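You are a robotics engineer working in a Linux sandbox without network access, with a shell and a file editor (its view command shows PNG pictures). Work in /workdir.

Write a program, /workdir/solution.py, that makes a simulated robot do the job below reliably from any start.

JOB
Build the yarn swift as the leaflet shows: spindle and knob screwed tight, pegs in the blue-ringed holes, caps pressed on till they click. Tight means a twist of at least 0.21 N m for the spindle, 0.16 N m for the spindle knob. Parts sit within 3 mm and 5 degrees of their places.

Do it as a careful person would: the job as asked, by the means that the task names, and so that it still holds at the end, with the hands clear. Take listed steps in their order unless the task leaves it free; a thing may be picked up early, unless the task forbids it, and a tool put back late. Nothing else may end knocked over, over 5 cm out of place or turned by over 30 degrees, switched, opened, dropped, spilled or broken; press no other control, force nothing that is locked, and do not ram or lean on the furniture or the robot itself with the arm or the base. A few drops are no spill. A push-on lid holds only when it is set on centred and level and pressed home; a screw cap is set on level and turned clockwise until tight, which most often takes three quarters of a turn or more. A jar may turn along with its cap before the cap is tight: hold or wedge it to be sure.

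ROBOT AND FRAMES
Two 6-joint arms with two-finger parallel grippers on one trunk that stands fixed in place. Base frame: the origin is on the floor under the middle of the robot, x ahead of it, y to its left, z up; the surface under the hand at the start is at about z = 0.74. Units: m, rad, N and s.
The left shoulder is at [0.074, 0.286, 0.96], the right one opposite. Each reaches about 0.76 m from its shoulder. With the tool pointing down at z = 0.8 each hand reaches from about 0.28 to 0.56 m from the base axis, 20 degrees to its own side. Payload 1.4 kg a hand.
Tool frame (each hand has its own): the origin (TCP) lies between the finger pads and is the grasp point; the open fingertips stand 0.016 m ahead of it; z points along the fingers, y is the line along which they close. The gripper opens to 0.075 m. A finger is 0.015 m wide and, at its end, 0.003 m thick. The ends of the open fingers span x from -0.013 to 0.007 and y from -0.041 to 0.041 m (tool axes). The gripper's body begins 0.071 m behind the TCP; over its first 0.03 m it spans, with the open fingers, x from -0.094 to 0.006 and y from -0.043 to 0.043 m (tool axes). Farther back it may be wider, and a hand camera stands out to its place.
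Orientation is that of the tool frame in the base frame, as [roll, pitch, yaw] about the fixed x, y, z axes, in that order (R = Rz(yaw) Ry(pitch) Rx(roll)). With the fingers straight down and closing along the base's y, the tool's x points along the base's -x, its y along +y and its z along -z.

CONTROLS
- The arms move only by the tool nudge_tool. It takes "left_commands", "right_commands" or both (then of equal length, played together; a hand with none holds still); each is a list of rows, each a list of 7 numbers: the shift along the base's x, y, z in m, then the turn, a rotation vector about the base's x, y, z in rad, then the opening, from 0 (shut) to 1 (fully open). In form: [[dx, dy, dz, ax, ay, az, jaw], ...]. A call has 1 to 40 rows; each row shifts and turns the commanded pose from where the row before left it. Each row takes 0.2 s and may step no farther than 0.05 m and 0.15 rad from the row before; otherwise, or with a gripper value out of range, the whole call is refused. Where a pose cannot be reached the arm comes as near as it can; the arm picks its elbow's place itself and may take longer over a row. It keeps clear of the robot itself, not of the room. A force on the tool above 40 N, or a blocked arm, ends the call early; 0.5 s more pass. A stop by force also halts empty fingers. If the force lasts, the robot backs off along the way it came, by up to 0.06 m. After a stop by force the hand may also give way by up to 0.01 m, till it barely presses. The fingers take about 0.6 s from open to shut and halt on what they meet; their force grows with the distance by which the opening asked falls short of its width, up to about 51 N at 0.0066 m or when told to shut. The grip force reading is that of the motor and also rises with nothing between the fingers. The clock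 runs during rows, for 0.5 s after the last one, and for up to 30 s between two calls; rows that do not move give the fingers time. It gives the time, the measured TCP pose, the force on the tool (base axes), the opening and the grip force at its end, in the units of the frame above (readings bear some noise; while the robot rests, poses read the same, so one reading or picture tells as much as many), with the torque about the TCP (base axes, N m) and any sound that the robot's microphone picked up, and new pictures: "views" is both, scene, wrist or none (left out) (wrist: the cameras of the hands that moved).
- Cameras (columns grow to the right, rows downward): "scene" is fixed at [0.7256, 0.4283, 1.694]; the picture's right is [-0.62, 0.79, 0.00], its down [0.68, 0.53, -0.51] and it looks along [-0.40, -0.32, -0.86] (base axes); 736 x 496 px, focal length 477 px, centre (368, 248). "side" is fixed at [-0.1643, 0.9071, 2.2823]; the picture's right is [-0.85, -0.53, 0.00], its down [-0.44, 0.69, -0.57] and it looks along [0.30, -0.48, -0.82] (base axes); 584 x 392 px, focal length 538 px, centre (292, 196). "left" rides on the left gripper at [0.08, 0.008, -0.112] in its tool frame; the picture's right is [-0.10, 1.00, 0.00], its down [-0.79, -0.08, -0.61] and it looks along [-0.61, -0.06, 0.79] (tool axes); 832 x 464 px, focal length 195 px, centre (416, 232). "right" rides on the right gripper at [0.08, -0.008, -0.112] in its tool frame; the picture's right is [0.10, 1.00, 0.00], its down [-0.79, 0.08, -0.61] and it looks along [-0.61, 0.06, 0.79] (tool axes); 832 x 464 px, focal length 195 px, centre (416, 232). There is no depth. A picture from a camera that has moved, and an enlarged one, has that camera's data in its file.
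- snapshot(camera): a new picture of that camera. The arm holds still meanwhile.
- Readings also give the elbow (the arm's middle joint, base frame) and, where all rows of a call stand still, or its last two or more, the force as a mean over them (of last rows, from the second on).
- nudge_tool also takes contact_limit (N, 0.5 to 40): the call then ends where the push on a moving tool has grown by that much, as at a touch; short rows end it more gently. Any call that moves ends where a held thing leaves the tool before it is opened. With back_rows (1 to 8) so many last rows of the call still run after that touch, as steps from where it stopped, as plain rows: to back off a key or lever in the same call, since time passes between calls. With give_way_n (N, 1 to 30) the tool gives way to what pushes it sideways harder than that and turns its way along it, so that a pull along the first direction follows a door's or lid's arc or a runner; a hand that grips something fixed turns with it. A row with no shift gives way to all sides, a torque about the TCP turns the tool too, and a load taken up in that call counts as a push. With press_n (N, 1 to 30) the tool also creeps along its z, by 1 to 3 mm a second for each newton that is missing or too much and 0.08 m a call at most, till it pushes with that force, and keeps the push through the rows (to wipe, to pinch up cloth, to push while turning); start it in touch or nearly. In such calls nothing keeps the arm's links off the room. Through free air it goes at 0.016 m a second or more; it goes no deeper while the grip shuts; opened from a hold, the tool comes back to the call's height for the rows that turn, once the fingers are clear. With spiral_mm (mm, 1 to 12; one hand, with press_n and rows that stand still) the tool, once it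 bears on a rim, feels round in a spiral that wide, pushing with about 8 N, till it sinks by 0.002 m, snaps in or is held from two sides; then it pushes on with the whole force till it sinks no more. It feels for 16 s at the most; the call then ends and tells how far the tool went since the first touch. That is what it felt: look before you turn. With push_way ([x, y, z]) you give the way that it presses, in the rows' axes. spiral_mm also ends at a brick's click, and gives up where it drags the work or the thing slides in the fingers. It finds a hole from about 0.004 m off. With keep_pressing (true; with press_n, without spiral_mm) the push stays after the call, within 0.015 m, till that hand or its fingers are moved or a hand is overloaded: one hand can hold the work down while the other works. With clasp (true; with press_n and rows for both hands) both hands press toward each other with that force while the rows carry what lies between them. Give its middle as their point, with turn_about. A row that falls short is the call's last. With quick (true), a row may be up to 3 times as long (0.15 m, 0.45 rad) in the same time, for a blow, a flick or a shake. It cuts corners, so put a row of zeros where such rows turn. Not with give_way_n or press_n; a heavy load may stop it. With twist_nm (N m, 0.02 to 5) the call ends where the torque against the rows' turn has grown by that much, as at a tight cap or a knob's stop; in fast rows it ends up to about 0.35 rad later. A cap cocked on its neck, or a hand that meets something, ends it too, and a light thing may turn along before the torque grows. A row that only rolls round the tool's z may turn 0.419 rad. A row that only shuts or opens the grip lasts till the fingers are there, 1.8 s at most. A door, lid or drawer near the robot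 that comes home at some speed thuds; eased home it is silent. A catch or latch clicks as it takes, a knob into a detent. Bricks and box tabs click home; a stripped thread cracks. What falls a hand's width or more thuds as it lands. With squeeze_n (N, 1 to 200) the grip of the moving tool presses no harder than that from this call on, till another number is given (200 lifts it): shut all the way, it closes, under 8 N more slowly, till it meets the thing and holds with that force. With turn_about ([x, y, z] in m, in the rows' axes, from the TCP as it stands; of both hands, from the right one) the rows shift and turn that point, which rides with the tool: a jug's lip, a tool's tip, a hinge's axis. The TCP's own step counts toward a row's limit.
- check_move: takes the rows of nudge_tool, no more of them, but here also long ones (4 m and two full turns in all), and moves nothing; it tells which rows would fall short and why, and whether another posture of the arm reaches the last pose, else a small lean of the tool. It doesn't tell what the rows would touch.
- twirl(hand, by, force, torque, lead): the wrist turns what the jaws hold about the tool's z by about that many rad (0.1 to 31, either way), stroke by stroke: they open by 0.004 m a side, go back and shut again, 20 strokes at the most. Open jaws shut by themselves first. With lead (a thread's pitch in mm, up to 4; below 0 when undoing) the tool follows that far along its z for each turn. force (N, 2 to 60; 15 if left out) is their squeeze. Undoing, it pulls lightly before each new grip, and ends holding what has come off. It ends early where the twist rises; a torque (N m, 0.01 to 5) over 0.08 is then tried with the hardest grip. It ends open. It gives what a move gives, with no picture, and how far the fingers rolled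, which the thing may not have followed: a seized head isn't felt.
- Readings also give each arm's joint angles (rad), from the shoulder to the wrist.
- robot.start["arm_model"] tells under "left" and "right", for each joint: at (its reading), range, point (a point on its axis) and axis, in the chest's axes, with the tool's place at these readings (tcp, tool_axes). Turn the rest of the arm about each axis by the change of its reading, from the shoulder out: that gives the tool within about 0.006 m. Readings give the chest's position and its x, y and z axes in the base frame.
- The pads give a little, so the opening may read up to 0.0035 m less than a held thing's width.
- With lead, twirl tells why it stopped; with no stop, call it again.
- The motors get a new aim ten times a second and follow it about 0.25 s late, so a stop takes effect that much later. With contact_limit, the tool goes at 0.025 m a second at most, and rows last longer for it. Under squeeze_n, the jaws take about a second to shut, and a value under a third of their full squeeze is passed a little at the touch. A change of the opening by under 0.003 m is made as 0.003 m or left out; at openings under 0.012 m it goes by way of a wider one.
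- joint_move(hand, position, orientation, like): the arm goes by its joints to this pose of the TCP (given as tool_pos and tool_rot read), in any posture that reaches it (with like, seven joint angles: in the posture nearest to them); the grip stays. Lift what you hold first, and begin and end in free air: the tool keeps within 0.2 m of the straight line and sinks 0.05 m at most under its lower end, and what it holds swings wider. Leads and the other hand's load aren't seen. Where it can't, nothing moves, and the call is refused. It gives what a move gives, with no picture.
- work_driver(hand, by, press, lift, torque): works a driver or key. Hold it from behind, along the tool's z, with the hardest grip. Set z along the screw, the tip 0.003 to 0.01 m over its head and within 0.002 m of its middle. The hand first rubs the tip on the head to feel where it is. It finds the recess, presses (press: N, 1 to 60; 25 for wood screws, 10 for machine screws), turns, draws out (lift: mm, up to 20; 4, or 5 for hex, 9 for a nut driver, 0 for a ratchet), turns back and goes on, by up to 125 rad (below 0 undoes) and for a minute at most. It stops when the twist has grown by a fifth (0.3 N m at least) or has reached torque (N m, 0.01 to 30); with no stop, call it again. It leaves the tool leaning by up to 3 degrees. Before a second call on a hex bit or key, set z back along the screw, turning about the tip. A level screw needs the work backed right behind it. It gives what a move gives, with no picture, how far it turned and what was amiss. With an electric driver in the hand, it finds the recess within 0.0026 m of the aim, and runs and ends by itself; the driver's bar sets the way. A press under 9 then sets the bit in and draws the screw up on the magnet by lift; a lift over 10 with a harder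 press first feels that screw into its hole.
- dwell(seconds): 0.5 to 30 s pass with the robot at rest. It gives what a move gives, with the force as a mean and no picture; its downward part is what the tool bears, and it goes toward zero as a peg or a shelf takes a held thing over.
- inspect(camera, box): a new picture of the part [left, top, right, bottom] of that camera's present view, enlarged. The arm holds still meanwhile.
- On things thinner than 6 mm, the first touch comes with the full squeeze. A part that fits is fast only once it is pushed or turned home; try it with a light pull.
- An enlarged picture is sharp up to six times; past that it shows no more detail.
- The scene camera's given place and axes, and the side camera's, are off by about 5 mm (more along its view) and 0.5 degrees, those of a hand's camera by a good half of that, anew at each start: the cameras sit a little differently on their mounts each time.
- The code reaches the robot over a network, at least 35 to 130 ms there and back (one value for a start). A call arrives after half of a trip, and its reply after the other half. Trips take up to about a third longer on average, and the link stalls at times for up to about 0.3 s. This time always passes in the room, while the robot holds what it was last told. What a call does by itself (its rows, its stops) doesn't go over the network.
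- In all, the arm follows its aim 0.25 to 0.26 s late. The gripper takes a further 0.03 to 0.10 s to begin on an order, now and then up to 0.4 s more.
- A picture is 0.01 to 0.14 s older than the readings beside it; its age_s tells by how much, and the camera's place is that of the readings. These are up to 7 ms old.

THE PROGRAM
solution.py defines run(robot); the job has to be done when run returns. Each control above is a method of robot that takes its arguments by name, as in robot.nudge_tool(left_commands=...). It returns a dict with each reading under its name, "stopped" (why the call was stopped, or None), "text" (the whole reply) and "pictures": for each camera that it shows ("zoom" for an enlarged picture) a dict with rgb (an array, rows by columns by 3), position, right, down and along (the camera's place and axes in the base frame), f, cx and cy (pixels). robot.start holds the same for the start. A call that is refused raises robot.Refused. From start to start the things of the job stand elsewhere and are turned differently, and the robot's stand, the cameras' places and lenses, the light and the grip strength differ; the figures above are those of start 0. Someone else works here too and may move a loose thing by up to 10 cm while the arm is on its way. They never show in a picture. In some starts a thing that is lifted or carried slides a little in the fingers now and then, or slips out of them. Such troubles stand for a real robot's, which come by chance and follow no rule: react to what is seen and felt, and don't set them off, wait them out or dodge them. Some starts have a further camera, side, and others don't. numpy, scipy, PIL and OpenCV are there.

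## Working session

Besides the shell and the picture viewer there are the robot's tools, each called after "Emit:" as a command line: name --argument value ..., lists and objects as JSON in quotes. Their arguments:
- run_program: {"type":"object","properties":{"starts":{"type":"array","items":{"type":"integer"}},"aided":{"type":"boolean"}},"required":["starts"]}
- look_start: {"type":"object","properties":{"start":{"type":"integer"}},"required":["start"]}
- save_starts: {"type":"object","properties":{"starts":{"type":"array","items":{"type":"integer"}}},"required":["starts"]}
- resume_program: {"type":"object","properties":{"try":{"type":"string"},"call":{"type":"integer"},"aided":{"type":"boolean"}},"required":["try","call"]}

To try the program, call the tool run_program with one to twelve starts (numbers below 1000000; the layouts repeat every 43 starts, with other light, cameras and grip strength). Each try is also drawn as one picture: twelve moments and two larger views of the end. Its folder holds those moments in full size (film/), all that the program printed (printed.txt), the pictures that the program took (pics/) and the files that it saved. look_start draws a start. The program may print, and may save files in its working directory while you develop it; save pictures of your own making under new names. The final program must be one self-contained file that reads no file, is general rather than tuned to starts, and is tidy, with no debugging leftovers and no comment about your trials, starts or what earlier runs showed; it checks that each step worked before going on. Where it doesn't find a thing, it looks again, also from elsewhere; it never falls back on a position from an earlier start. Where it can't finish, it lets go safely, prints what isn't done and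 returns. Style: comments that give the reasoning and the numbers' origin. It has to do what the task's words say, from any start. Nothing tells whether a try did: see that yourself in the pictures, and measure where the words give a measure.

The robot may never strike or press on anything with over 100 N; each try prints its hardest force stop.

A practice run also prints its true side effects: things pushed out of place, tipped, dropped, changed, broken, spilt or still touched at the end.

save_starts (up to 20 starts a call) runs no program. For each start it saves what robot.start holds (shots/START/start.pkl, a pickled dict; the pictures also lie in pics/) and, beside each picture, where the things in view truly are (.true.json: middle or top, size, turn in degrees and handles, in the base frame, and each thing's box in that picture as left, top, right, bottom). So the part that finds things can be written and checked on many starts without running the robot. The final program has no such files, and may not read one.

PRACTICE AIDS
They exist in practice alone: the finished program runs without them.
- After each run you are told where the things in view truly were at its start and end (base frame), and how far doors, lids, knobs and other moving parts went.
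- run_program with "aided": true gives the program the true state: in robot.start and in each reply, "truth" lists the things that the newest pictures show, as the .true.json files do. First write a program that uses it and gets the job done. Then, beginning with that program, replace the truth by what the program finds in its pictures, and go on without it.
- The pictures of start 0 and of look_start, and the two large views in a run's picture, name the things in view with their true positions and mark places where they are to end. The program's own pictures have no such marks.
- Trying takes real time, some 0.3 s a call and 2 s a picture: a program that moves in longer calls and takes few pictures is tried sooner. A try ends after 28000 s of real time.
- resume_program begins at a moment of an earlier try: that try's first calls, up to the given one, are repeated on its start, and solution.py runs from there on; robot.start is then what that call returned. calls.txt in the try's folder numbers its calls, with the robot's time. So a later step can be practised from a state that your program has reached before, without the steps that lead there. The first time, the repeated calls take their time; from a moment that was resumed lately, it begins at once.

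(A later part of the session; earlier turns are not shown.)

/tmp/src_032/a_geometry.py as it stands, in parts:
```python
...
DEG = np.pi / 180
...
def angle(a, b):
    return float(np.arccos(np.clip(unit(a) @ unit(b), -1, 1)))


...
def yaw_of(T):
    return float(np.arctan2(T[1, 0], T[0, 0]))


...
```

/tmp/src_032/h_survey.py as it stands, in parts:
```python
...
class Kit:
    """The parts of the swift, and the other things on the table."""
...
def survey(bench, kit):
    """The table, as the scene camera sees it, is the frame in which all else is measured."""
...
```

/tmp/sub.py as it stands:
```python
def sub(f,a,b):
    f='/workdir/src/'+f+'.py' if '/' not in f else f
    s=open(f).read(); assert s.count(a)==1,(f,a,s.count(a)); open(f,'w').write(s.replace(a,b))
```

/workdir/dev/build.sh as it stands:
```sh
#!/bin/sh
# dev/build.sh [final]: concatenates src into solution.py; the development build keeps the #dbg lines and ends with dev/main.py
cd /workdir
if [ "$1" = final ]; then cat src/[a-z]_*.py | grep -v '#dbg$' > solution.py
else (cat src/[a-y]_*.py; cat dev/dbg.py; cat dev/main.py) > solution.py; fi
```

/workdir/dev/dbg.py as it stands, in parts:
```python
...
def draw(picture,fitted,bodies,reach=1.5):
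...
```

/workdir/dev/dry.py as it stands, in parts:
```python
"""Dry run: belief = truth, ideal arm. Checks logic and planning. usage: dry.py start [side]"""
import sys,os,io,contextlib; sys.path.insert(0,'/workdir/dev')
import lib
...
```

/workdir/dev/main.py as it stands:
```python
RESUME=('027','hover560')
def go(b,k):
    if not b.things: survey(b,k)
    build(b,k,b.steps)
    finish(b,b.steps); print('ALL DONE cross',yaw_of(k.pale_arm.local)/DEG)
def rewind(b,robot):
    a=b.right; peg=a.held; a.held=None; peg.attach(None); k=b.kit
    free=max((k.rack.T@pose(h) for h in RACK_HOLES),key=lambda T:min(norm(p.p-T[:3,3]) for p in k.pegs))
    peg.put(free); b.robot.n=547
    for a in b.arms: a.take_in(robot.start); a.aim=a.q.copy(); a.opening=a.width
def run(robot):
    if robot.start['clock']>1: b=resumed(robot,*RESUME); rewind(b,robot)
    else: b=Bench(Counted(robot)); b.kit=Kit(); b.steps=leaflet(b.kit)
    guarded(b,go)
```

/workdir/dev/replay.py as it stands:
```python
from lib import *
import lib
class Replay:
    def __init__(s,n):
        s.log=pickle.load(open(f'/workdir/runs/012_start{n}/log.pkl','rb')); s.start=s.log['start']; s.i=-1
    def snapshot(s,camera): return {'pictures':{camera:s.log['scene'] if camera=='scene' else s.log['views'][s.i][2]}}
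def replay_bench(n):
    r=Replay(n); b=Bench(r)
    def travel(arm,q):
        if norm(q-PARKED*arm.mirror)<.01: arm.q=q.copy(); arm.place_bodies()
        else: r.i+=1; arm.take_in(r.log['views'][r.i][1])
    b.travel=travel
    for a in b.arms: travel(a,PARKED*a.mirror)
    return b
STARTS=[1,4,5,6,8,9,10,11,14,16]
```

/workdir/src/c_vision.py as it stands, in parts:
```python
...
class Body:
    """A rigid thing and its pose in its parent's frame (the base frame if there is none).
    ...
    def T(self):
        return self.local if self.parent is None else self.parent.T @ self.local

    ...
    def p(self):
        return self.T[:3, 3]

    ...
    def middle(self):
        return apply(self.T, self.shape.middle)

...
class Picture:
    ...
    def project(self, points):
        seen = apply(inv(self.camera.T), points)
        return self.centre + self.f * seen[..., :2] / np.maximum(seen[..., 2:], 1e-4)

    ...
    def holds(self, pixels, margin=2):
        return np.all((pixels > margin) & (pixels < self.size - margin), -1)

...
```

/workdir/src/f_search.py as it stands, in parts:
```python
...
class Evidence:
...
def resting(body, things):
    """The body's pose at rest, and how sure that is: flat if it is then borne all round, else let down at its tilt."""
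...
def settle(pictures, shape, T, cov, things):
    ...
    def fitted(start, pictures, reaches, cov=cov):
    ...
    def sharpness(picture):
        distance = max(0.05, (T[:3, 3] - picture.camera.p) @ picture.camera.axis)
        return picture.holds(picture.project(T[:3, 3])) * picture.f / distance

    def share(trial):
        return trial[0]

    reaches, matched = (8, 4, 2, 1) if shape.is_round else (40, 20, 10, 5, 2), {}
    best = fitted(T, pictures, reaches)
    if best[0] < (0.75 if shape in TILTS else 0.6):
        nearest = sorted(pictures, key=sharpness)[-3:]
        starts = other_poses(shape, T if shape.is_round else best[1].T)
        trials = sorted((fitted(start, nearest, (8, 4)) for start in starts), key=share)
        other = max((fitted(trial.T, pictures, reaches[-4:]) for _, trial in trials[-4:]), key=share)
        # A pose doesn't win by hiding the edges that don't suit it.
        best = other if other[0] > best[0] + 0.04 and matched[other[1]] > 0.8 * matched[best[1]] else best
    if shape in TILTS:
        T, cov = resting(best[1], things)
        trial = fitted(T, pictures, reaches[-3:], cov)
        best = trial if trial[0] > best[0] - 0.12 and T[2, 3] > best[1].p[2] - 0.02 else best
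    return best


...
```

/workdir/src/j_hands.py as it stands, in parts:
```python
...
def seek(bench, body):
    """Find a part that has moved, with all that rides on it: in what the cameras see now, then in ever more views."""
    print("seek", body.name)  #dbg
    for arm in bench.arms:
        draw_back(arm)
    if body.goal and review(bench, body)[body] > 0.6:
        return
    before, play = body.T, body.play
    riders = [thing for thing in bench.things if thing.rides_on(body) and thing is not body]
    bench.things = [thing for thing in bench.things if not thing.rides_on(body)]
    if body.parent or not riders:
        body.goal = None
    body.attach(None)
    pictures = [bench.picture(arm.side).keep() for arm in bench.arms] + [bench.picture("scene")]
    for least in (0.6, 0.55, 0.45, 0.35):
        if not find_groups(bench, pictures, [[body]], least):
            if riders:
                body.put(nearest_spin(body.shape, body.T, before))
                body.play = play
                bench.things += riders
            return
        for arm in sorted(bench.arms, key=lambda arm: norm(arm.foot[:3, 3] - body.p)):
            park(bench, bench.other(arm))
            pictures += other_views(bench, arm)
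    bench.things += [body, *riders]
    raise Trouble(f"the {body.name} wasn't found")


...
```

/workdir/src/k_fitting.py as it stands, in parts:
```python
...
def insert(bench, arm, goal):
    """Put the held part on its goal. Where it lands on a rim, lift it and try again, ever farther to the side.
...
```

```bash
cd /workdir; cat src/k_fitting.py src/l_job.py src/z_run.py
```

```text
# ---------------------------------------------------------------- fitting parts together

# Both threads are M8.
PITCH = 1.25 * MM


def assembly(bench, body):
    """The pale foot under this body, and all that has play on it.

    Each is put back on its seat, so that errors don't add up from look to look.
    """
    while body.parent:
        body = body.parent
    body.put(flat([*body.p[:2], TABLE_TOP], yaw_of(body.T)))
    parts = [thing for thing in bench.things if thing.rides_on(body) and thing is not body and thing.play is not None]
    for part in parts:
        if part.goal:
            part.local = pose(part.goal.local[:3, 3], part.local[:3, :3])
            if part.shape.is_round:
                set_level(part)
    return [body, *parts]


def seat_of(body, goal):
    return nearest_spin(body.shape, goal.T, body.T)


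def height_over(body, goal):
    return (inv(goal.T) @ body.T)[2, 3]


def is_on(body, goal, height):
    """Whether a part sits over its goal within the 3 mm and 5 degrees allowed, and no higher than this."""
    miss = step_between(seat_of(body, goal), body.T)
    return norm(miss[:2]) < 3 * MM and miss[2] < height and norm(miss[3:5]) < 5 * DEG


def look_at_swift(bench, arm, body, least=0.35):
    """Measure the swift, with this part of it enlarged. The base must still be there, and the part match at least so well.

    What was just let go may still wobble, so a poor look is repeated.
    """
    for _ in range(2):
        swift = assembly(bench, body)
        shares = bench.look(arm, swift, body.middle[None])
        if shares[swift[0]] > 0.35 and shares[body] >= least:
            return
    raise Lost(body if shares[swift[0]] > 0.35 else swift[0])


def review(bench, body):
    """Measure the whole swift, of which this is a part, from afar. Returns the matched shares."""
    for arm in bench.arms:
        park(bench, arm)
    swift = assembly(bench, body)
    corners = np.vstack([apply(part.T, part.shape.corners) for part in swift])
    return bench.look(bench.left if bench.right.held else bench.right, swift, corners)


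def look_at_joint(bench, arm, goal):
    """Measure the held part against its goal. False if one of them matched too badly to go by."""
    swift = assembly(bench, goal.target)
    shares = look_in_hand(bench, arm, swift, np.array([goal.T[:3, 3], arm.held.p]))
    if shares[swift[0]] < 0.35:
        raise Lost(swift[0])
    if goal.target.shape is PEG and shares[goal.target] < 0.35:
        raise Lost(goal.target)
    return min(shares[body] for body in shares if body is arm.held or goal.target.rides_on(body)) > 0.35


def line_up(bench, arm, goal, height, aside):
    """Bring the held part to this height over its goal, by looking and correcting. False if it needs a new plan."""
    body = arm.held
    for _ in range(5):
        if not look_at_joint(bench, arm, goal):
            return False
        wanted = shifted(seat_of(body, goal), Z * height + aside)
        miss = step_between(body.T, wanted)
        print(f"miss {off(body.T, wanted)}")  #dbg
        if norm(miss[:2]) > 0.025 or norm(miss[3:]) > 12 * DEG:
            return False
        if norm(miss[:2]) < 0.7 * MM and abs(miss[2]) < 2 * MM and norm(miss[3:]) < 0.8 * DEG:
            break
        # Sideways first, as long as the part is well above.
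        if norm(miss[:2]) > 3 * MM and miss[2] < -5 * MM:
            arm.line(shifted(wanted, -Z * (miss[2] + 5 * MM)) @ arm.grasp, 0.3)
        arm.line(wanted @ arm.grasp, 0.3)
        if norm(miss[:2]) < 2 * MM and abs(miss[2]) < 3 * MM and norm(miss[3:]) < 2 * DEG:
            if norm((body.p - wanted[:3, 3])[:2]) > 0.7 * MM:
                arm.line(wanted @ arm.grasp, 0.3)
            break
    return True


def lower(arm, goal, aside):
    """Let the held part down in steps, short ones where it enters, so that it bears with 5 N at most if it catches."""
    body = arm.held
    seat = shifted(seat_of(body, goal), aside)
    height = goal.entry + 0.004
    while height > goal.catch and body.p[2] - seat[2, 3] < height + 0.005:
        height = max(goal.catch, height - (0.003 if height > goal.entry - 0.003 else 0.008))
        arm.line(shifted(seat, Z * height) @ arm.grasp, 0.15, press=2 if height < goal.entry - 0.005 else 0.5)
        print(f"{height / MM:.0f}:{off(body.T, seat).split(' |')[0]})", end=" ")  #dbg


def insert(bench, arm, goal):
    """Put the held part on its goal. Where it lands on a rim, lift it and try again, ever farther to the side.

    The cross gives way by a centimetre under a part that has missed, so only a look tells whether it is in.
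    """
    mark(bench, f"hover{bench.robot.n}")  #dbg
    for attempt in range(12):
        aside = rot(Z * 2.4 * attempt)[0] * 0.6 * MM * np.sqrt(max(0, attempt - 2))
        if not line_up(bench, arm, goal, goal.entry + 0.004, aside):
            return False
        hover = arm.hand.T
        lower(arm, goal, aside)
        for press in (4, 7, None):
            if not look_at_joint(bench, arm, goal):
                break
            miss = (inv(goal.T) @ arm.held.T)[:3, 3] - Z * goal.catch
            print(f"LEFT {miss / MM}")  #dbg
            # Under a cap the peg leans in its hole, which shows badly; there the height alone tells.
            if norm(miss[:2]) > (15 if goal.target.shape is PEG else 4) * MM or miss[2] > goal.entry - goal.catch - 2.5 * MM:
                break
            if miss[2] < min(2.5 * MM, 0.4 * (goal.entry - goal.catch)):
                return True
            # A part that sticks half way has rocked the cross or is askew; it is pushed on along the hole as that now stands.
            if press:
                arm.line(shifted(seat_of(arm.held, goal), Z * goal.catch) @ arm.grasp, 0.15, press)
        arm.line(shifted(hover, Z * 0.003), 0.3)
    arm.mishaps.append(arm.q)
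    return False


def set_level(body):
    body.local = pose(body.goal.local[:3, 3], swing(body.local[:3, 2], Z) @ body.local[:3, :3])


def ease(arm, goal):
    """Take the load off before letting go. With a part of the cross in hand, lead that level and toward its place.

    Let go while it is rocked, the cross would kick against the fingers and spin.
    """
    body = goal.target
    while body.parent:
        set_level(body)
        if body.shape is PALE_ARM:
            body.local = body.local @ pose(R=rot(Z * np.clip(spun_by(body), -10 * DEG, 10 * DEG)))
        body = body.parent
    arm.line(shifted(seat_of(arm.held, goal), Z * goal.catch * bool(goal.twist)) @ arm.grasp, 0.15, press=0)


def build_in(body, goal):
    body.goal, body.play = goal, goal.play
    set_level(body)


def fit_part(bench, body, goal):
    """Fit a part that drops into its place, and look whether it stays there."""
    if not is_on(body, goal, 3 * MM) or any(arm.held is body for arm in bench.arms):
        arm = fetch(bench, body, goal)
        if not insert(bench, arm, goal):
            return
        ease(arm, goal)
        let_go(arm, goal.target)
        body.put(seat_of(body, goal))
        body.play = spread(0.4, 1.5, 1, 1.5)
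        look_at_swift(bench, arm, body)
        print(f"SEATED? {body.name} {off(body.T, seat_of(body, goal))}")  #dbg
    # A peg's height shows badly, and the press on its cap will send it home.
    if is_on(body, goal, (6 if body.shape is PEG else 3) * MM):
        body.attach(goal.target)
        build_in(body, goal)


def press_on(bench, cap, goal):
    """Press a cap down, ever harder, till it is heard to snap. The cross first rocks down by 9 mm.

    A hand that sinks much farther under the first, light press has slid off the peg.
    """
    arm = fetch(bench, cap, goal)
    arm.sounds, level = "", goal.T[2, 3]
    if not insert(bench, arm, goal):
        return
    seat = pose([*cap.p[:2], level - 0.009], cap.T[:3, :3])
    try:
        for more in (11, 15, 18, 21):
            arm.line(seat @ arm.grasp, 0.15, press=6)
            print(f"press {more + 6} {off(cap.T, seat)}", end=" ")  #dbg
            if cap.p[2] > seat[2, 3] - 0.01:
                arm.push(more)
            if "snap" in arm.sounds:
                break
    except Trouble:
        # Once it has snapped, the cap must be let go here: lifting it would pull the peg out.
        if "snap" not in arm.sounds:
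            raise
    ease(arm, goal)
    if "snap" in arm.sounds:
        let_go(arm, goal.target)
        build_in(cap, goal)
        look_at_swift(bench, arm, goal.target)
        print(f"SEATED? cap; peg {off(goal.target.T, seat_of(goal.target, goal.target.goal))} cross {yaw_of(inv(goal.target.parent.goal.T) @ goal.target.parent.T) / DEG:.1f}")  #dbg


def twist_of(arm):
    """The twist on a screw: the lesser of what the roll joint's spring tells, less its friction, and the reading."""
    return min((arm.aim - arm.q - friction(arm.q))[5] * STIFFNESS[5], arm.reply[arm.side + "_ft_torque"][2])


def free_stroke(bench, arm, body, goal):
    """The hand's poses, 15 degrees apart, through the longest turn that it has room for on the screw's head."""
    hold = pose(Z * (12 if body.shape is SPINDLE else 17) * MM, DOWN) @ pose(-PAD)
    poses = shifted(goal.T, Z * max(0, height_over(body, goal))) @ spins(body.shape) @ hold
    stances = Stances(arm, poses[None], 0, [width_of(body.shape, hold)], bench.obstacles(arm, [body]), 0.01, (0.006,))
    return poses[stances.stroke()]


def turn(arm, stroke, goal, far):
    """One stroke: one move if the seat is far. Near it the twist is read every 15 degrees, then every 3."""
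    arm.steer([arm.joints_for(stroke[0])], press=12)
    path = [arm.joints_for(shifted(T, -Z * PITCH * i / 24)) for i, T in enumerate(stroke)]
    if far:
        arm.steer(path[1:], 0.8, press=12)
    else:
        steps, done = np.vstack([np.linspace(a, b, 5, endpoint=False) for a, b in zip(path, path[1:])]), 0
        while done + 5 < len(steps) and twist_of(arm) < goal.twist:
            done += 5 if twist_of(arm) < 0.12 else 1
            arm.steer([steps[done]], 0.8, press=12)
            print(f"{twist_of(arm) * 100:.0f}", end=" ")  #dbg
    twist = twist_of(arm)
    print(f"twist {twist:.2f}")  #dbg
    arm.steer([arm.q], press=0)
    return twist


def tighten(bench, arm, body, goal, to_go):
    """Turn a part down its thread, stroke by stroke, till it is tight. It has at least so far to go.

    The hand bears down with 12 N all the while. That gives the feet some 0.5 N m of hold on the mat: enough
    to tighten against, and they would slip before a thread came to harm.
    """
    width, twist = 2 * body.shape.high[0], None
    for number in range(60):
        # A look is needed where the part wasn't felt or the feet may have slipped, and else at every third stroke.
        if twist is None or twist > 0.15 or number % 3 == 0:
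            body.put(shifted(goal.T, Z * np.clip(height_over(body, goal), 0, goal.catch)))
            body.play = spread(0.1, 1.5, 0.1, 1)
            look_at_swift(bench, arm, body, 0.25 if twist is None else 0)
        # A twist that comes while the part is still high is a jam, not the seat.
        if twist and twist >= goal.twist and min(to_go, height_over(body, goal)) < 2 * MM:
            print(f"TIGHT h {height_over(body, goal) / MM:.1f} to go {to_go / MM:.1f}")  #dbg
            build_in(body, goal)
            return arm.rise(0.06)
        stroke = free_stroke(bench, arm, body, goal)
        if len(stroke) < 3:
            raise Trouble(f"no room to turn the {body.name}")
        now = np.argmax(stroke[:, :3, 0] @ arm.hand.T[:3, 0])
        if not number:
            arm.line(stroke[now])
        arm.steer([arm.joints_for(T) for T in stroke[now::-1]])
        print(f"stroke {number} h {height_over(body, goal) / MM:.1f} hand {off(arm.hand.T, stroke[0]).split(' |')[0]}) yaw {yaw_of(goal.T) / DEG:.0f}", end=" ")  #dbg
        arm.jaws(0)
        twist = turn(arm, stroke, goal, to_go > 1.2 * MM) if abs(arm.width - width) < 0.005 else None
        if twist is not None and twist < goal.twist:
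            advance = PITCH * (len(stroke) - 1) / 24
            to_go -= advance
            body.put(shifted(body.T, -Z * advance))
        arm.jaws(width + 0.012)
    raise Trouble(f"the {body.name} didn't become tight")


def screw_on(bench, body, goal):
    """Set a part on its thread, and tighten it with the hand that has the longer stroke there."""
    if is_on(body, goal, goal.catch + 2 * MM) and all(arm.held is not body for arm in bench.arms):
        clear_hands(bench)
        body.attach(goal.target)
        to_go = height_over(body, goal) - 2 * MM
    else:
        arm, to_go = fetch(bench, body, goal), goal.catch
        if not insert(bench, arm, goal):
            return
        ease(arm, goal)
        let_go(arm, goal.target)
    arm, stroke = max(((arm, free_stroke(bench, arm, body, goal)) for arm in bench.arms),
                      key=lambda choice: len(choice[1]) - norm(choice[0].hand.p - body.p))
    if len(stroke) < 3:
        raise Trouble(f"no room to turn the {body.name}")
    park(bench, bench.other(arm))
    arm.opening = 2 * body.shape.high[0] + 0.012
    bench.travel(arm, arm.joints_for(backed_off(stroke[0], body.shape.high[2])))
    tighten(bench, arm, body, goal, to_go)


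def spun_by(cross):
    """The turn that would bring the cross to its place."""
    return step_between(cross.T, seat_of(cross, cross.goal))[5]


def square_cross(bench, cross):
    """Look the finished swift over. If the cross has spun from its place, lead it back by a cap. True if all is well."""
    for part, share in review(bench, cross).items():
        if share < 0.35:
            raise Lost(part)
    print(f"CROSS {spun_by(cross) / DEG:.1f}")  #dbg
    if abs(spun_by(cross)) < 1.5 * DEG:
        return True
    holds = np.array([hold for hold in grips(CAP)[0] if hold[2, 2] < -0.8])
    options = []
    for arm, cap in itertools.product(bench.arms, (thing for thing in bench.things if thing.shape is CAP)):
        # The jaws close along the cap's way round, and so keep its peg from leaning in its hole.
        poses = cap.T @ spins(CAP) @ holds[:, None]
        outward = np.abs(poses[..., :3, 1] @ unit((cap.p - cross.p) * [1, 1, 0]))
        stances = Stances(arm, poses, 6 * outward, [0.03] * len(holds), bench.obstacles(arm, [cap]), 0.04, (0.007,))
        options += [(*stances.best(hold), arm, cap) for hold in range(len(holds))]
    cost, hand, opening, arm, cap = min(options, key=lambda option: option[0])
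    if cost == np.inf:
        raise Trouble("no cap can be reached to turn the cross by")
    hold = inv(cap.T) @ hand
    arm.opening = opening
    bench.travel(arm, arm.joints_for(backed_off(hand, 0.04)))
    for height in (0.02, 0):
        look_at_swift(bench, arm, cap.parent)
        arm.line(backed_off(cap.T @ hold, height))
    arm.jaws(0)
    spin = rot(Z * np.clip(spun_by(cross), -20 * DEG, 20 * DEG))
    cross.put(turned(cross.T, spin, cross.p))
    arm.line(cap.T @ hold, 0.08, press=0)
    arm.jaws(opening)
    arm.rise(0.04)
    return False


# ---------------------------------------------------------------- the job

ARM_TURN = 45 * DEG


def choose_site(bench, foot):
    """Where to build: clear of all else, and within reach for the bars, the screws and all four pegs."""
    table = bench.things[0]
    obstacles = [thing for thing in bench.things[1:] if thing is not foot] + [bench.stand]
    layers = [(PALE_FOOT, 0, 0), (DARK_FOOT, 0, 90 * DEG), (PALE_ARM, 0.054, ARM_TURN), (DARK_ARM, 0.054, ARM_TURN + 90 * DEG)]
    holes = np.vstack([apply(flat(Z * z, yaw), BLUE_HOLES) for _, z, yaw in layers[2:]])
    # The hand must still get at the small parts from above when the cross is on.
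    columns = [Body("column", PEG, pose([*thing.middle[:2], TABLE_TOP])) for thing in obstacles if thing.shape.is_round]

    def strain(T):
        def beyond(arm, points, easy):
            return (max(0, np.linalg.norm((np.atleast_2d(points) - arm.foot[:3, 3])[:, :2], axis=1).max() - easy) / 0.02) ** 2

        # Upright, a hand reaches 0.46 m from its arm's foot, and 0.42 m all the way round; leaning by 45 degrees,
        # 0.58 m with ease. The right hand is to set all four pegs, since a peg can't well be passed on.
        return (min(beyond(bench.left, T[:3, 3], 0.46), 4) + beyond(bench.right, apply(T, holes), 0.58) / 2
                + min(beyond(bench.right, T[:3, 3], 0.43), 2 + beyond(bench.left, T[:3, 3], 0.42)))

    def crowding(T):
        ghosts = [Body("ghost", shape, T @ flat(Z * z, yaw)) for shape, z, yaw in layers]
        ghosts += [Body("ghost", PEG, T @ pose(hole)) for hole in holes]
        gap = room(ghosts, obstacles, 0.06)
        if gap < 0.008 or not all(on_mat(table, apply(bar.T, bar.shape.corners), 0.01) for bar in ghosts[:2]):
            return np.inf
        return 0.05 / gap + sum(8 * (1 - room([column], ghosts[2:], 0.05) / 0.05) ** 2 for column in columns)

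    here = foot.T
    sites = [flat([*bench.random.uniform([0.3, -0.15], [0.5, 0.2]), TABLE_TOP], bench.random.uniform(0, np.pi)) for _ in range(3000)]
    # Leaving the foot where it lies saves a move, which is worth some strain.
    least, best = strain(here) + crowding(here) - 1.5 if not foot.parent and angle(foot.axis, Z) < 3 * DEG else np.inf, None
    for T in sorted(sites, key=strain):
        if strain(T) + 0.8 > least:
            break
        least, best = min((least, best), (strain(T) + crowding(T), T), key=lambda site: site[0])
    print(f"site {least:.1f}", None if best is None else (best[:2, 3].round(3), round(yaw_of(best) / DEG)), "from", here[:2, 3].round(3))  #dbg
    return best


def lay_foot(bench, foot, goal):
    """Lay the pale foot, stud up, where the swift can be built."""
    site = choose_site(bench, foot)
    if site is not None:
        arm = fetch(bench, foot, Goal(Body("site", T=site), np.eye(4)))
        set_down(bench, arm, nearest_spin(PALE_FOOT, site, foot.T) @ arm.grasp)
        if not examine(bench, arm, foot):
            raise Lost(foot)
    if angle(foot.axis, Z) < 3 * DEG:
        foot.goal, foot.play = goal, spread(2, 0.4, 0.15, 1.5)


Step = collections.namedtuple("Step", "number name action parts goal")


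def leaflet(kit):
    """The leaflet's steps. The heights follow from the parts' sizes; the twists are well over the 0.21 and 0.16 N m asked."""
    # A lapped bar can turn by a degree in its notch.
    foot, cross, lapped = kit.pale_foot, kit.pale_arm, spread(0.15, 0.1, 0.05, 0.6)
    holes = [Goal(bar, pose(hole), TENON, play=spread(0.3, 0.5, 1.5, 1)) for bar in (cross, kit.dark_arm) for hole in BLUE_HOLES]
    return [
        Step(1, "lay the pale foot", lay_foot, [foot], Goal(foot, np.eye(4))),
        Step(2, "fit the dark foot", fit_part, [kit.dark_foot], Goal(foot, flat(Z * 0, 90 * DEG), 0.026, play=lapped)),
        Step(3, "screw the spindle on", screw_on, [kit.spindle], Goal(foot, pose(Z * 0.024), 0.014, 0.0075, twist=0.36)),
        Step(4, "fit the bush", fit_part, [kit.bush], Goal(foot, pose(Z * 0.042), 0.045)),
        Step(5, "fit the pale arm", fit_part, [cross], Goal(foot, flat(Z * 0.054, ARM_TURN), 0.033, play=spread(0.4, 0.4, 1.5, 2))),
        Step(6, "fit the dark arm", fit_part, [kit.dark_arm], Goal(cross, flat(Z * 0, 90 * DEG), 0.033, play=lapped)),
        Step(7, "screw the knob on", screw_on, [kit.knob], Goal(foot, pose(Z * 0.075), 0.012, 0.0065, twist=0.3)),
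        *(Step(8, "fit a peg", fit_part, kit.pegs, hole) for hole in holes),
        *(Step(9, "press a cap on", press_on, kit.caps, Goal(peg, pose(Z * 0.109), 0.008, 0.002)) for peg in kit.pegs)]


def undone(bench, steps):
    """The steps still to do. Of like ones the farthest comes first, so that the arm needn't reach over a peg."""
    return sorted((step for step in steps if all(part.goal is not step.goal for part in step.parts)),
                  key=lambda step: (step.number, -norm(step.goal.T[:3, 3] - bench.right.foot[:3, 3])))


def next_part(bench, parts):
    """Of the like parts not yet built in: the one that was begun with, else the one with the most room round it."""
    def freedom(part):
        return room([part], [thing for thing in bench.things[1:] if thing is not part and thing.shape is not RACK], 0.04)

    return max((part for part in parts if part.goal is None), key=lambda part: (part.parent is not None, freedom(part)))


def build(bench, kit, steps):
    """Do the first step that isn't done till none is left, finding again whatever gets lost on the way."""
    tries, missing, troubles = collections.Counter(), [], 0
    while True:
        step = next(iter(undone(bench, steps)), None)
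        part, task = (next_part(bench, step.parts), step.goal) if step else (kit.pale_arm, None)
        mark(bench, f"step{len(steps) - len(undone(bench, steps))}_{tries[task]}")  #dbg
        tries[task] += 1
        if tries[task] > 15:
            raise Trouble("fifteen tries failed")
        try:
            if troubles:
                clear_hands(bench)
                # Where the same step runs into trouble twice running, the part may not lie as was thought.
                if troubles > 1 and not missing and part.parent is None:
                    missing.append(part)
            if missing:
                seek(bench, missing[-1])
                missing.pop()
            elif step:
                # Where a step on the cross fails again and again, the cross may have spun out of the hand's sight.
                if kit.pale_arm.goal and tries[task] % 3 == 0:
                    review(bench, kit.pale_arm)
                step.action(bench, part, step.goal)
            elif square_cross(bench, kit.pale_arm):
                return
            troubles = 0
        except Lost as lost:
            body = lost.args[0]
            print("LOST", body.name)  #dbg
            for arm in bench.arms:
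                if arm.held is body:
                    arm.held = None
                    body.attach(None)
            missing += [body] * (body not in missing)
        except Trouble as trouble:
            print("Starting the step anew:", trouble)
            troubles += 1


def finish(bench, steps):
    """Set down what is still in hand, fold the arms away, and tell what isn't done."""
    for _ in range(3):
        try:
            clear_hands(bench)
            break
        except Lost:
            for arm in bench.arms:
                arm.held = None if arm.width < 0.005 else arm.held
        except Trouble as trouble:
            print("The hands aren't clear yet:", trouble)
    left = collections.Counter(step.name for step in undone(bench, steps))
    print("Not done: " + ", ".join(name + f" ({count} times)" * (count > 1) for name, count in left.items()) if left else "The swift is built.")


def run(robot):
    bench, kit = Bench(robot), Kit()
    steps = leaflet(kit)
    try:
        survey(bench, kit)
        build(bench, kit, steps)
    except Trouble as trouble:
        print("Giving up:", trouble)
    finally:
        finish(bench, steps)
```

```bash
cd /workdir; cat dev/surveys.py; cat dev/dbg.py; cat /tmp/dryall.sh; cat /tmp/sub.py
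```

```text
from replay import *
for n in map(int,sys.argv[1:]):
    t=time.time(); b=replay_bench(n); k=Kit()
    try: survey(b,k)
    except Exception as e: print('EXC',repr(e))
    print(n,f'{time.time()-t:.0f}s',end=' '); report(b,n)

# ---- development helpers
import os,pickle,time,glob,json
from PIL import Image
np.set_printoptions(precision=2,suppress=True,linewidth=170)
def off(A,B):
    d=step_between(B,A); return '('+' '.join(f'{v:.1f}' for v in d[:3]/MM)+' | '+' '.join(f'{v:.1f}' for v in d[3:]/DEG)+')'
def draw(picture,fitted,bodies,reach=1.5):
    im=picture.rgb.clip(0,255).astype(np.uint8)
    for b in fitted:
        e=Edges(picture,b,bodies)
        if not len(e.local): continue
        e.search(reach*MM); _,miss,_=e.misses()
        ok=(np.abs(miss)<0.5*MM+0.8/e.scale)&(e.weight>0.1)
        for p,o,c in zip(picture.project(apply(b.T,e.local)),ok,e.unsure):
            cv2.circle(im,tuple(np.round((p-0.5)*16).astype(int)),18,((0,0,255) if c else (255,0,255)) if o else (255,0,0),-1,cv2.LINE_AA,4)
    return im
SHOTS=[0]
def shot(pictures,fitted,bodies,tag):
    SHOTS[0]+=1; ims=[draw(p,fitted,bodies) for p in pictures]; H=max(i.shape[0] for i in ims)
    Image.fromarray(np.hstack([np.pad(i,((0,H-i.shape[0]),(0,0),(0,0))) for i in ims])).save(f's{SHOTS[0]:03d}_{tag}.jpg',quality=80)
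    print(f'[{SHOTS[0]}]',end=' ')
_SHAPES={k:v for k,v in list(globals().items()) if isinstance(v,Shape)}
_CLASSES={k:v for k,v in list(globals().items()) if isinstance(v,type) and k in('Body','Arm','Bench','Kit','Goal','Solid','Shape','Step')}
_FUNCS={k:globals()[k] for k in('lay_foot','fit_part','screw_on','press_on')}
def save_state(b,name):
    class P(pickle.Pickler):
        def persistent_id(s,o):
            if isinstance(o,Shape):
                for k,v in _SHAPES.items():
                    if v is o: return k
                return 'none'
            if isinstance(o,type) and o.__name__ in _CLASSES: return o.__name__
            if callable(o) and getattr(o,'__name__','') in _FUNCS: return o.__name__
            if o is b.robot and o is not None: return 'robot'
            if isinstance(o,Picture) or (isinstance(o,dict) and 'rgb' in o): return 'none'
    with open(name+'.pkl','wb') as f: P(f).dump(b)
def load_state(robot,path):
    class U(pickle.Unpickler):
        def persistent_load(s,k): return robot if k=='robot' else None if k=='none' else {**_SHAPES,**_CLASSES,**_FUNCS}[k]
    b=U(open(path,'rb')).load()
    for a in b.arms: a.hand.shape=hand_shape(round(a.width/MM))
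    n=int(path.split('_start')[1].split('/')[0]); d=sorted(glob.glob(f'/workdir/runs/*_start{n}/pics/000_scene.json'))[0][:-10]
    b.frames={c:Picture({**json.load(open(d+c+'.json')),'rgb':np.array(Image.open(d+c+'.png').convert('RGB'))},b.cameras[c],[]) for c in('scene','left','right')}
    return b
class Counted:
    def __init__(s,r): s.r=r; s.n=0; s.limit=10**6; s.start=r.start; s.Refused=r.Refused
    def __getattr__(s,k):
        f=getattr(s.r,k)
        def g(**kw):
            s.n+=1
            if s.n>s.limit: raise SystemError('call budget')
            r=f(**kw)
            extra=[l for l in r['text'].split('\n')[1:] if not l.startswith(('left_','right_','chest ','clock','stops so far')) and 'joints allow' not in l and l.strip()] if k not in('snapshot','inspect') else []
            if r.get('stopped') or extra: print('   !',k,s.n,r.get('stopped'),'|'.join(extra)[:400])
            return r
        return g
import traceback
def here(): return int(os.path.basename(os.getcwd()).split('start')[1])
def resumed(robot,run,name):
    b=load_state(Counted(robot),f'/workdir/runs/{run}_start{here()}/{name}.pkl')
    b.robot.n=getattr(b,'ncalls',0); return b
def mark(b,name):
    b.ncalls=b.robot.n
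    if name.startswith('step') and name.endswith('_0'): b.robot.limit=b.robot.n+(450 if name[4:-2] in('2','6') else 260)
    if name=='take': return save_state(b,f'take{b.ncalls}')
    save_state(b,name+(f'_{b.ncalls}' if os.path.exists(name+'.pkl') else '')); print(f'== {name} call {b.robot.n} t {max(a.reply["clock"] for a in b.arms):.0f} cpu {time.process_time():.0f}')
def guarded(b,f):
    try: f(b,b.kit)
    except Exception as e:
        tb=traceback.extract_tb(e.__traceback__); print('CRASH',repr(e),' < '.join(f'{t.name}:{t.lineno}' for t in tb[::-1][:6])); mark(b,'crash')
cd /workdir; export OMP_NUM_THREADS=1
echo "$@" | tr ' ' '\n' | xargs -P 2 -n 1 python dev/dry.py 2>&1 | cut -c1-420
def sub(f,a,b):
    f='/workdir/src/'+f+'.py' if '/' not in f else f
    s=open(f).read(); assert s.count(a)==1,(f,a,s.count(a)); open(f,'w').write(s.replace(a,b))
```

```bash
cd /workdir; cat > /tmp/e.py <<'EOF'
exec(open('/tmp/sub.py').read())
sub('f_search','''    best = fitted(T, pictures, reaches)
    if best[0] <''','''    best = fitted(T, pictures, reaches)
    guess = Body("guess", shape, T)
    if best[0] <''')
sub('f_search','''        T, cov = resting(best[1], things)
        trial = fitted(T, pictures, reaches[-3:], cov)
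        best = trial if trial[0] > best[0] - 0.12 and T[2, 3] > best[1].p[2] - 0.02 else best
''','''        # A small part's tilt shows badly, so one that seems tilted is also tried as it was first guessed.
        rests = [resting(body, things) for body in (best[1], guess)[:1 + (shape.is_round and angle(best[1].axis, guess.axis) > 5 * DEG)]]
        trial = max((fitted(T, pictures, reaches[-4:] if shape.is_round else reaches[-3:], cov) for T, cov in rests), key=share)
        best = trial if trial[0] > best[0] - 0.12 and trial[1].p[2] > best[1].p[2] - 0.02 else best
''')
EOF
python3 /tmp/e.py; sh dev/build.sh; cd dev; export OMP_NUM_THREADS=1; (python3 surveys.py 6 9 > /tmp/s1.txt 2>&1 &  python3 surveys.py 8 4 > /tmp/s2.txt 2>&1; wait); cat /tmp/s1.txt /tmp/s2.txt | cut -c1-600
```

```text
leaflet 0.86 rack 0.89 pale foot 0.96 pale arm 0.88 dark foot 0.91 dark arm 0.81 rest 0.91
cap 0.97 cap 0.80 cap 0.79 cap 0.80 bush 0.83 spindle 0.76 knob 0.90
6 55s [cap [ 0 -1 -2] 16/0] things 19
leaflet 0.96 rack 0.89 pale foot 0.95 pale arm 0.87 dark foot 0.92 dark arm 0.84 rest 0.36
leaflet 0.97 rack 0.90 pale foot 0.94 pale arm 0.88 dark foot 0.91 dark arm 0.83 rest 0.38
cap 0.86 cap 0.69 cap 0.68 cap 0.71 bush 0.91 spindle 0.75 knob 0.47
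cap 0.87 cap 0.67 cap 0.66 cap 0.70 bush 0.91 spindle 0.75 knob 0.43
EXC IndexError('list index out of range')
9 66s things 17
leaflet 0.90 rack 0.82 pale foot 0.85 pale arm 0.88 dark foot 0.91 dark arm 0.83 rest 0.87
cap 0.60 cap 0.73 cap 0.80 cap 0.84 bush 0.91 spindle 0.78 knob 0.93
cap 0.59 cap 0.74 cap 0.90 cap 0.84 bush 0.87 spindle 0.77 knob 0.96
EXC IndexError('list index out of range')
8 55s [dark foot [-3  2 -2] 1/0] things 18
leaflet 0.95 rack 0.89 pale foot 0.97 pale arm 0.87 dark foot 0.95 dark arm 0.86 rest 0.89
cap 0.77 cap 0.86 cap 0.87 cap 0.73 bush 0.96 spindle 0.85 knob 0.99
4 58s things 19
```

```bash
cd /workdir; cat dev/replay.py; cat > /tmp/t4.py <<'EOF'
import sys; sys.path.insert(0,'/workdir/dev')
from replay import *
import replay
n=int(sys.argv[1]); b=replay_bench(n); k=Kit()
G=survey.__globals__
orig=G['find_groups']
def fg(bench,pictures,groups,least):
    m=orig(bench,pictures,groups,least)
    G['PICS']=pictures
    for body in m: print('missing',body.name,body.p,angle(body.axis,Z)/DEG)
    return m
G['find_groups']=fg
try: survey(b,k)
except Exception as e: print(repr(e))
for body in k.caps+[k.knob,k.spindle]: print(body.name,body.middle.round(4)*1000,round(angle(body.axis,Z)/DEG), body in b.things)
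import json,glob
t=json.load(open(glob.glob(f'/workdir/shots/{n}/pics/*scene.true.json')[0]))
for x in (t if isinstance(t,list) else t.get('things',t)):
    if any(s in str(x.get('name','')) for s in('cap','knob','spindle')): print(x)
bad=[body for body in k.caps+[k.knob] if body not in b.things]
ims=[]
for body in bad:
  for p in G['PICS']:
    px=p.project(body.middle)
    if p.holds(px,12):
        im=draw(p,[body],b.things+[body]); x,y=px.astype(int); r=24
        c=np.pad(im,((r,r),(r,r),(0,0)))[y:y+2*r,x:x+2*r]; c0=np.pad(p.rgb.clip(0,255).astype(np.uint8),((r,r),(r,r),(0,0)))[y:y+2*r,x:x+2*r]
        ims.append(cv2.resize(np.vstack([c,c0]),None,fx=4,fy=4,interpolation=cv2.INTER_CUBIC))
if ims: Image.fromarray(np.hstack(ims)).save(f'/tmp/bad{n}.png')
EOF
cd dev; export OMP_NUM_THREADS=1; (python3 /tmp/t4.py 9 > /tmp/s1.txt 2>&1 &  python3 /tmp/t4.py 8 > /tmp/s2.txt 2>&1; wait); cat /tmp/s1.txt /tmp/s2.txt | cut -c1-300
```

```text
from lib import *
import lib
class Replay:
    def __init__(s,n):
        s.log=pickle.load(open(f'/workdir/runs/012_start{n}/log.pkl','rb')); s.start=s.log['start']; s.i=-1
    def snapshot(s,camera): return {'pictures':{camera:s.log['scene'] if camera=='scene' else s.log['views'][s.i][2]}}
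def replay_bench(n):
    r=Replay(n); b=Bench(r)
    def travel(arm,q):
        if norm(q-PARKED*arm.mirror)<.01: arm.q=q.copy(); arm.place_bodies()
        else: r.i+=1; arm.take_in(r.log['views'][r.i][1])
    b.travel=travel
    for a in b.arms: travel(a,PARKED*a.mirror)
    return b
STARTS=[1,4,5,6,8,9,10,11,14,16]
leaflet 0.96 rack 0.89 pale foot 0.95 pale arm 0.87 dark foot 0.92 dark arm 0.84 rest 0.36
missing rest [0.41 0.38 0.74] 0.12618158375527333
leaflet 0.97 rack 0.90 pale foot 0.94 pale arm 0.88 dark foot 0.91 dark arm 0.83 rest 0.38
missing rest [0.41 0.38 0.74] 0.08699663516731183
cap 0.86 cap 0.69 cap 0.68 cap 0.71 bush 0.91 spindle 0.75 knob 0.47
missing knob [0.42 0.29 0.74] 0.006833149312897822
cap 0.87 cap 0.67 cap 0.66 cap 0.70 bush 0.91 spindle 0.75 knob 0.43
missing knob [0.42 0.29 0.74] 0.015265214557089872
IndexError('list index out of range')
cap [ 423.4 -227.3  756.6] 0 True
cap [ 423.2 -292.2  757. ] 0 True
cap [ 361.  -287.6  757.7] 0 True
cap [ 565.8 -311.2  749.4] 0 True
knob [423.8 291.5 750.1] 0 False
spindle [ 240.4 -399.7  757.8] 110 True
{'name': 'spindle', 'centre': [0.237, -0.398, 0.757], 'size': [0.032, 0.032, 0.063], 'yaw': -155.0, 'tilt': 115, 'foot_top_z': [0.729, 0.785], 'box': [195, 141, 209, 156]}
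{'name': 'spindle knob', 'centre': [0.257, -0.322, 0.759], 'size': [0.036, 0.036, 0.022], 'yaw': -57.0, 'tilt': 0, 'foot_top_z': [0.748, 0.77], 'box': [217, 150, 232, 164]}
{'name': 'peg cap', 'centre': [0.42, -0.225, 0.758], 'size': [0.03, 0.03, 0.02], 'yaw': -90.0, 'tilt': 0, 'foot_top_z': [0.748, 0.768], 'box': [217, 208, 231, 222]}
{'name': 'peg cap', 'centre': [0.42, -0.29, 0.758], 'size': [0.03, 0.03, 0.02], 'yaw': -90.0, 'tilt': 0, 'foot_top_z': [0.748, 0.768], 'box': [194, 201, 208, 213]}
{'name': 'peg cap', 'centre': [0.562, -0.31, 0.75], 'size': [0.03, 0.03, 0.02], 'yaw': 134.0, 'tilt': 0, 'foot_top_z': [0.74, 0.76], 'box': [152, 244, 168, 258]}
{'name': 'peg cap', 'centre': [0.358, -0.285, 0.758], 'size': [0.03, 0.03, 0.02], 'yaw': 28.0, 'tilt': 0, 'foot_top_z': [0.748, 0.768], 'box': [209, 184, 223, 196]}
leaflet 0.90 rack 0.82 pale foot 0.85 pale arm 0.88 dark foot 0.91 dark arm 0.83 rest 0.87
cap 0.60 cap 0.73 cap 0.80 cap 0.84 bush 0.91 spindle 0.78 knob 0.93
missing cap [ 0.37 -0.13  0.75] 0.05534662345461703
cap 0.59 cap 0.74 cap 0.90 cap 0.84 bush 0.87 spindle 0.77 knob 0.96
missing cap [ 0.36 -0.13  0.75] 0.043322533095677296
IndexError('list index out of range')
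cap [ 364.9 -128.   756.5] 0 False
cap [ 357.1 -337.2  749.9] 0 True
cap [ 319.8 -182.1  756.1] 0 True
cap [ 477.5 -192.   754.5] 26 True
knob [ 216.4 -307.6  754.1] 52 True
spindle [ 335.3 -279.3  758.7] 107 True
{'name': 'spindle', 'centre': [0.339, -0.277, 0.759], 'size': [0.032, 0.032, 0.063], 'yaw': -48.0, 'tilt': 108, 'foot_top_z': [0.73, 0.788], 'box': [134, 386, 175, 424]}
{'name': 'spindle knob', 'centre': [0.221, -0.304, 0.755], 'size': [0.036, 0.036, 0.022], 'yaw': 31.0, 'tilt': 50, 'foot_top_z': [0.729, 0.782], 'box': [89, 363, 111, 386]}
{'name': 'peg cap', 'centre': [0.37, -0.125, 0.758], 'size': [0.03, 0.03, 0.02], 'yaw': -90.0, 'tilt': 0, 'foot_top_z': [0.748, 0.768], 'box': [244, 360, 258, 379]}
{'name': 'peg cap', 'centre': [0.481, -0.19, 0.754], 'size': [0.03, 0.03, 0.02], 'yaw': 80.0, 'tilt': 20, 'foot_top_z': [0.739, 0.77], 'box': [244, 425, 265, 448]}
{'name': 'peg cap', 'centre': [0.362, -0.334, 0.75], 'size': [0.03, 0.03, 0.02], 'yaw': -48.0, 'tilt': 0, 'foot_top_z': [0.74, 0.76], 'box': [114, 433, 137, 456]}
{'name': 'peg cap', 'centre': [0.324, -0.179, 0.758], 'size': [0.03, 0.03, 0.02], 'yaw': 163.0, 'tilt': 0, 'foot_top_z': [0.748, 0.768], 'box': [194, 361, 214, 381]}
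```

View /tmp/bad9.png

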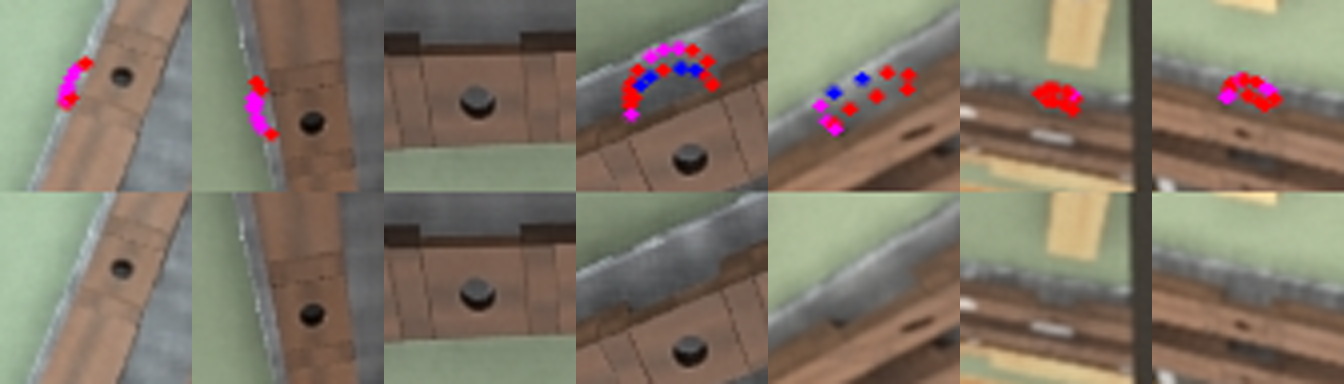

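```bash
cd /workdir; ls shots/9/pics; python3 -c "
import json
t=json.load(open('shots/9/pics/000_scene.true.json'))
for x in t: print(x['name'],x['centre'],x.get('yaw'),x.get('tilt'))
"
```

```text
000_left.json
000_left.png
000_left.true.json
000_right.json
000_right.png
000_right.true.json
000_scene.json
000_scene.png
000_scene.true.json
000_side.json
000_side.png
000_side.true.jsonTraceback (most recent call last):
  File "<string>", line 4, in <module>
    for x in t: print(x['name'],x['centre'],x.get('yaw'),x.get('tilt'))
                      ~^^^^^^^^
TypeError: string indices must be integers, not 'str'
```

```bash
cd /workdir; cat > /tmp/t5.py <<'EOF'
import sys; sys.path.insert(0,'/workdir/dev')
from replay import *
n=int(sys.argv[1]); b=replay_bench(n); k=Kit()
G=survey.__globals__
orig=G['settle']
def st(pictures,shape,T,cov,things):
    r=orig(pictures,shape,T,cov,things)
    if shape in (G['KNOB'],G['SPINDLE'],G['REST']): print('KNOB' if shape is G['KNOB'] else 'REST' if shape is G['REST'] else 'SPIN',(T[:3,3]*1000).round(),round(yaw_of(T)/DEG),'->',(r[1].middle*1000).round(),round(yaw_of(r[1].T)/DEG),round(angle(r[1].axis,Z)/DEG),f'{r[0]:.2f}')
    return r
G['settle']=st
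try: survey(b,k)
except Exception as e: print(repr(e))
import json,glob
t=json.load(open(glob.glob(f'/workdir/shots/{n}/pics/*scene.true.json')[0]))
for x in (t if isinstance(t,list) else t.get('things',t)): print(x['name'],x.get('centre'),x.get('yaw'),x.get('tilt'))
EOF
cd dev; export OMP_NUM_THREADS=1; python3 /tmp/t5.py 9 2>&1 | cut -c1-200
```

```text
REST [413. 394. 740.] -24 -> [411. 384. 748.] -10 0 0.33
leaflet 0.96 rack 0.89 pale foot 0.95 pale arm 0.87 dark foot 0.92 dark arm 0.84 rest 0.36
REST [413. 394. 740.] -21 -> [413. 382. 748.] -8 0 0.36
leaflet 0.97 rack 0.90 pale foot 0.94 pale arm 0.88 dark foot 0.91 dark arm 0.83 rest 0.38
SPIN [ 258. -394.  748.] 0 -> [ 240. -400.  758.] 31 110 0.72
SPIN [355. 334. 748.] 2 -> [354. 315. 751.] 90 105 0.30
SPIN [415. 338. 740.] -1 -> [392. 342. 752.] 0 105 0.17
SPIN [491. 338. 740.] -4 -> [487. 315. 752.] 90 105 0.25
SPIN [ 262. -323.  748.] 1 -> [ 263. -323.  784.] 1 5 0.41
KNOB [ 257. -391.  748.] 2 -> [ 258. -392.  760.] -7 0 0.58
KNOB [356. 331. 748.] 0 -> [358. 336. 751.] 21 0 0.31
KNOB [417. 347. 748.] 0 -> [418. 345. 757.] 33 64 0.22
KNOB [489. 337. 740.] -1 -> [487. 336. 751.] 22 0 0.38
KNOB [420. 291. 740.] -5 -> [421. 291. 751.] -19 0 0.45
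cap 0.86 cap 0.69 cap 0.68 cap 0.71 bush 0.91 spindle 0.75 knob 0.47
KNOB [358. 331. 748.] -3 -> [358. 334. 751.] 2 0 0.28
KNOB [418. 346. 748.] 1 -> [419. 351. 755.] 85 52 0.37
KNOB [489. 337. 740.] 2 -> [486. 336. 751.] 14 0 0.31
KNOB [420. 290. 740.] 0 -> [424. 292. 751.] 2 0 0.38
cap 0.87 cap 0.67 cap 0.66 cap 0.70 bush 0.91 spindle 0.75 knob 0.43
IndexError('list index out of range')
pale swift foot [0.415, 0.04, 0.759] -90.0 0
dark swift foot [0.42, 0.375, 0.768] 0.0 0
nylon bush [0.269, -0.239, 0.754] -52.0 0
pale swift arm [0.504, 0.489, 0.759] -1.0 36
dark swift arm [0.42, 0.303, 0.766] 0.0 0
skein peg [0.49, -0.22, 0.808] -90.0 0
skein peg [0.49, -0.27, 0.808] -90.0 0
skein peg [0.49, -0.32, 0.808] -90.0 0
skein peg [0.49, -0.37, 0.808] -90.0 0
spindle [0.237, -0.398, 0.757] -155.0 115
spindle knob [0.257, -0.322, 0.759] -57.0 0
peg cap [0.42, -0.225, 0.758] -90.0 0
peg cap [0.42, -0.29, 0.758] -90.0 0
peg cap [0.562, -0.31, 0.75] 134.0 0
peg cap [0.358, -0.285, 0.758] 28.0 0
peg rack [0.38, -0.295, 0.752] -90.0 0
```

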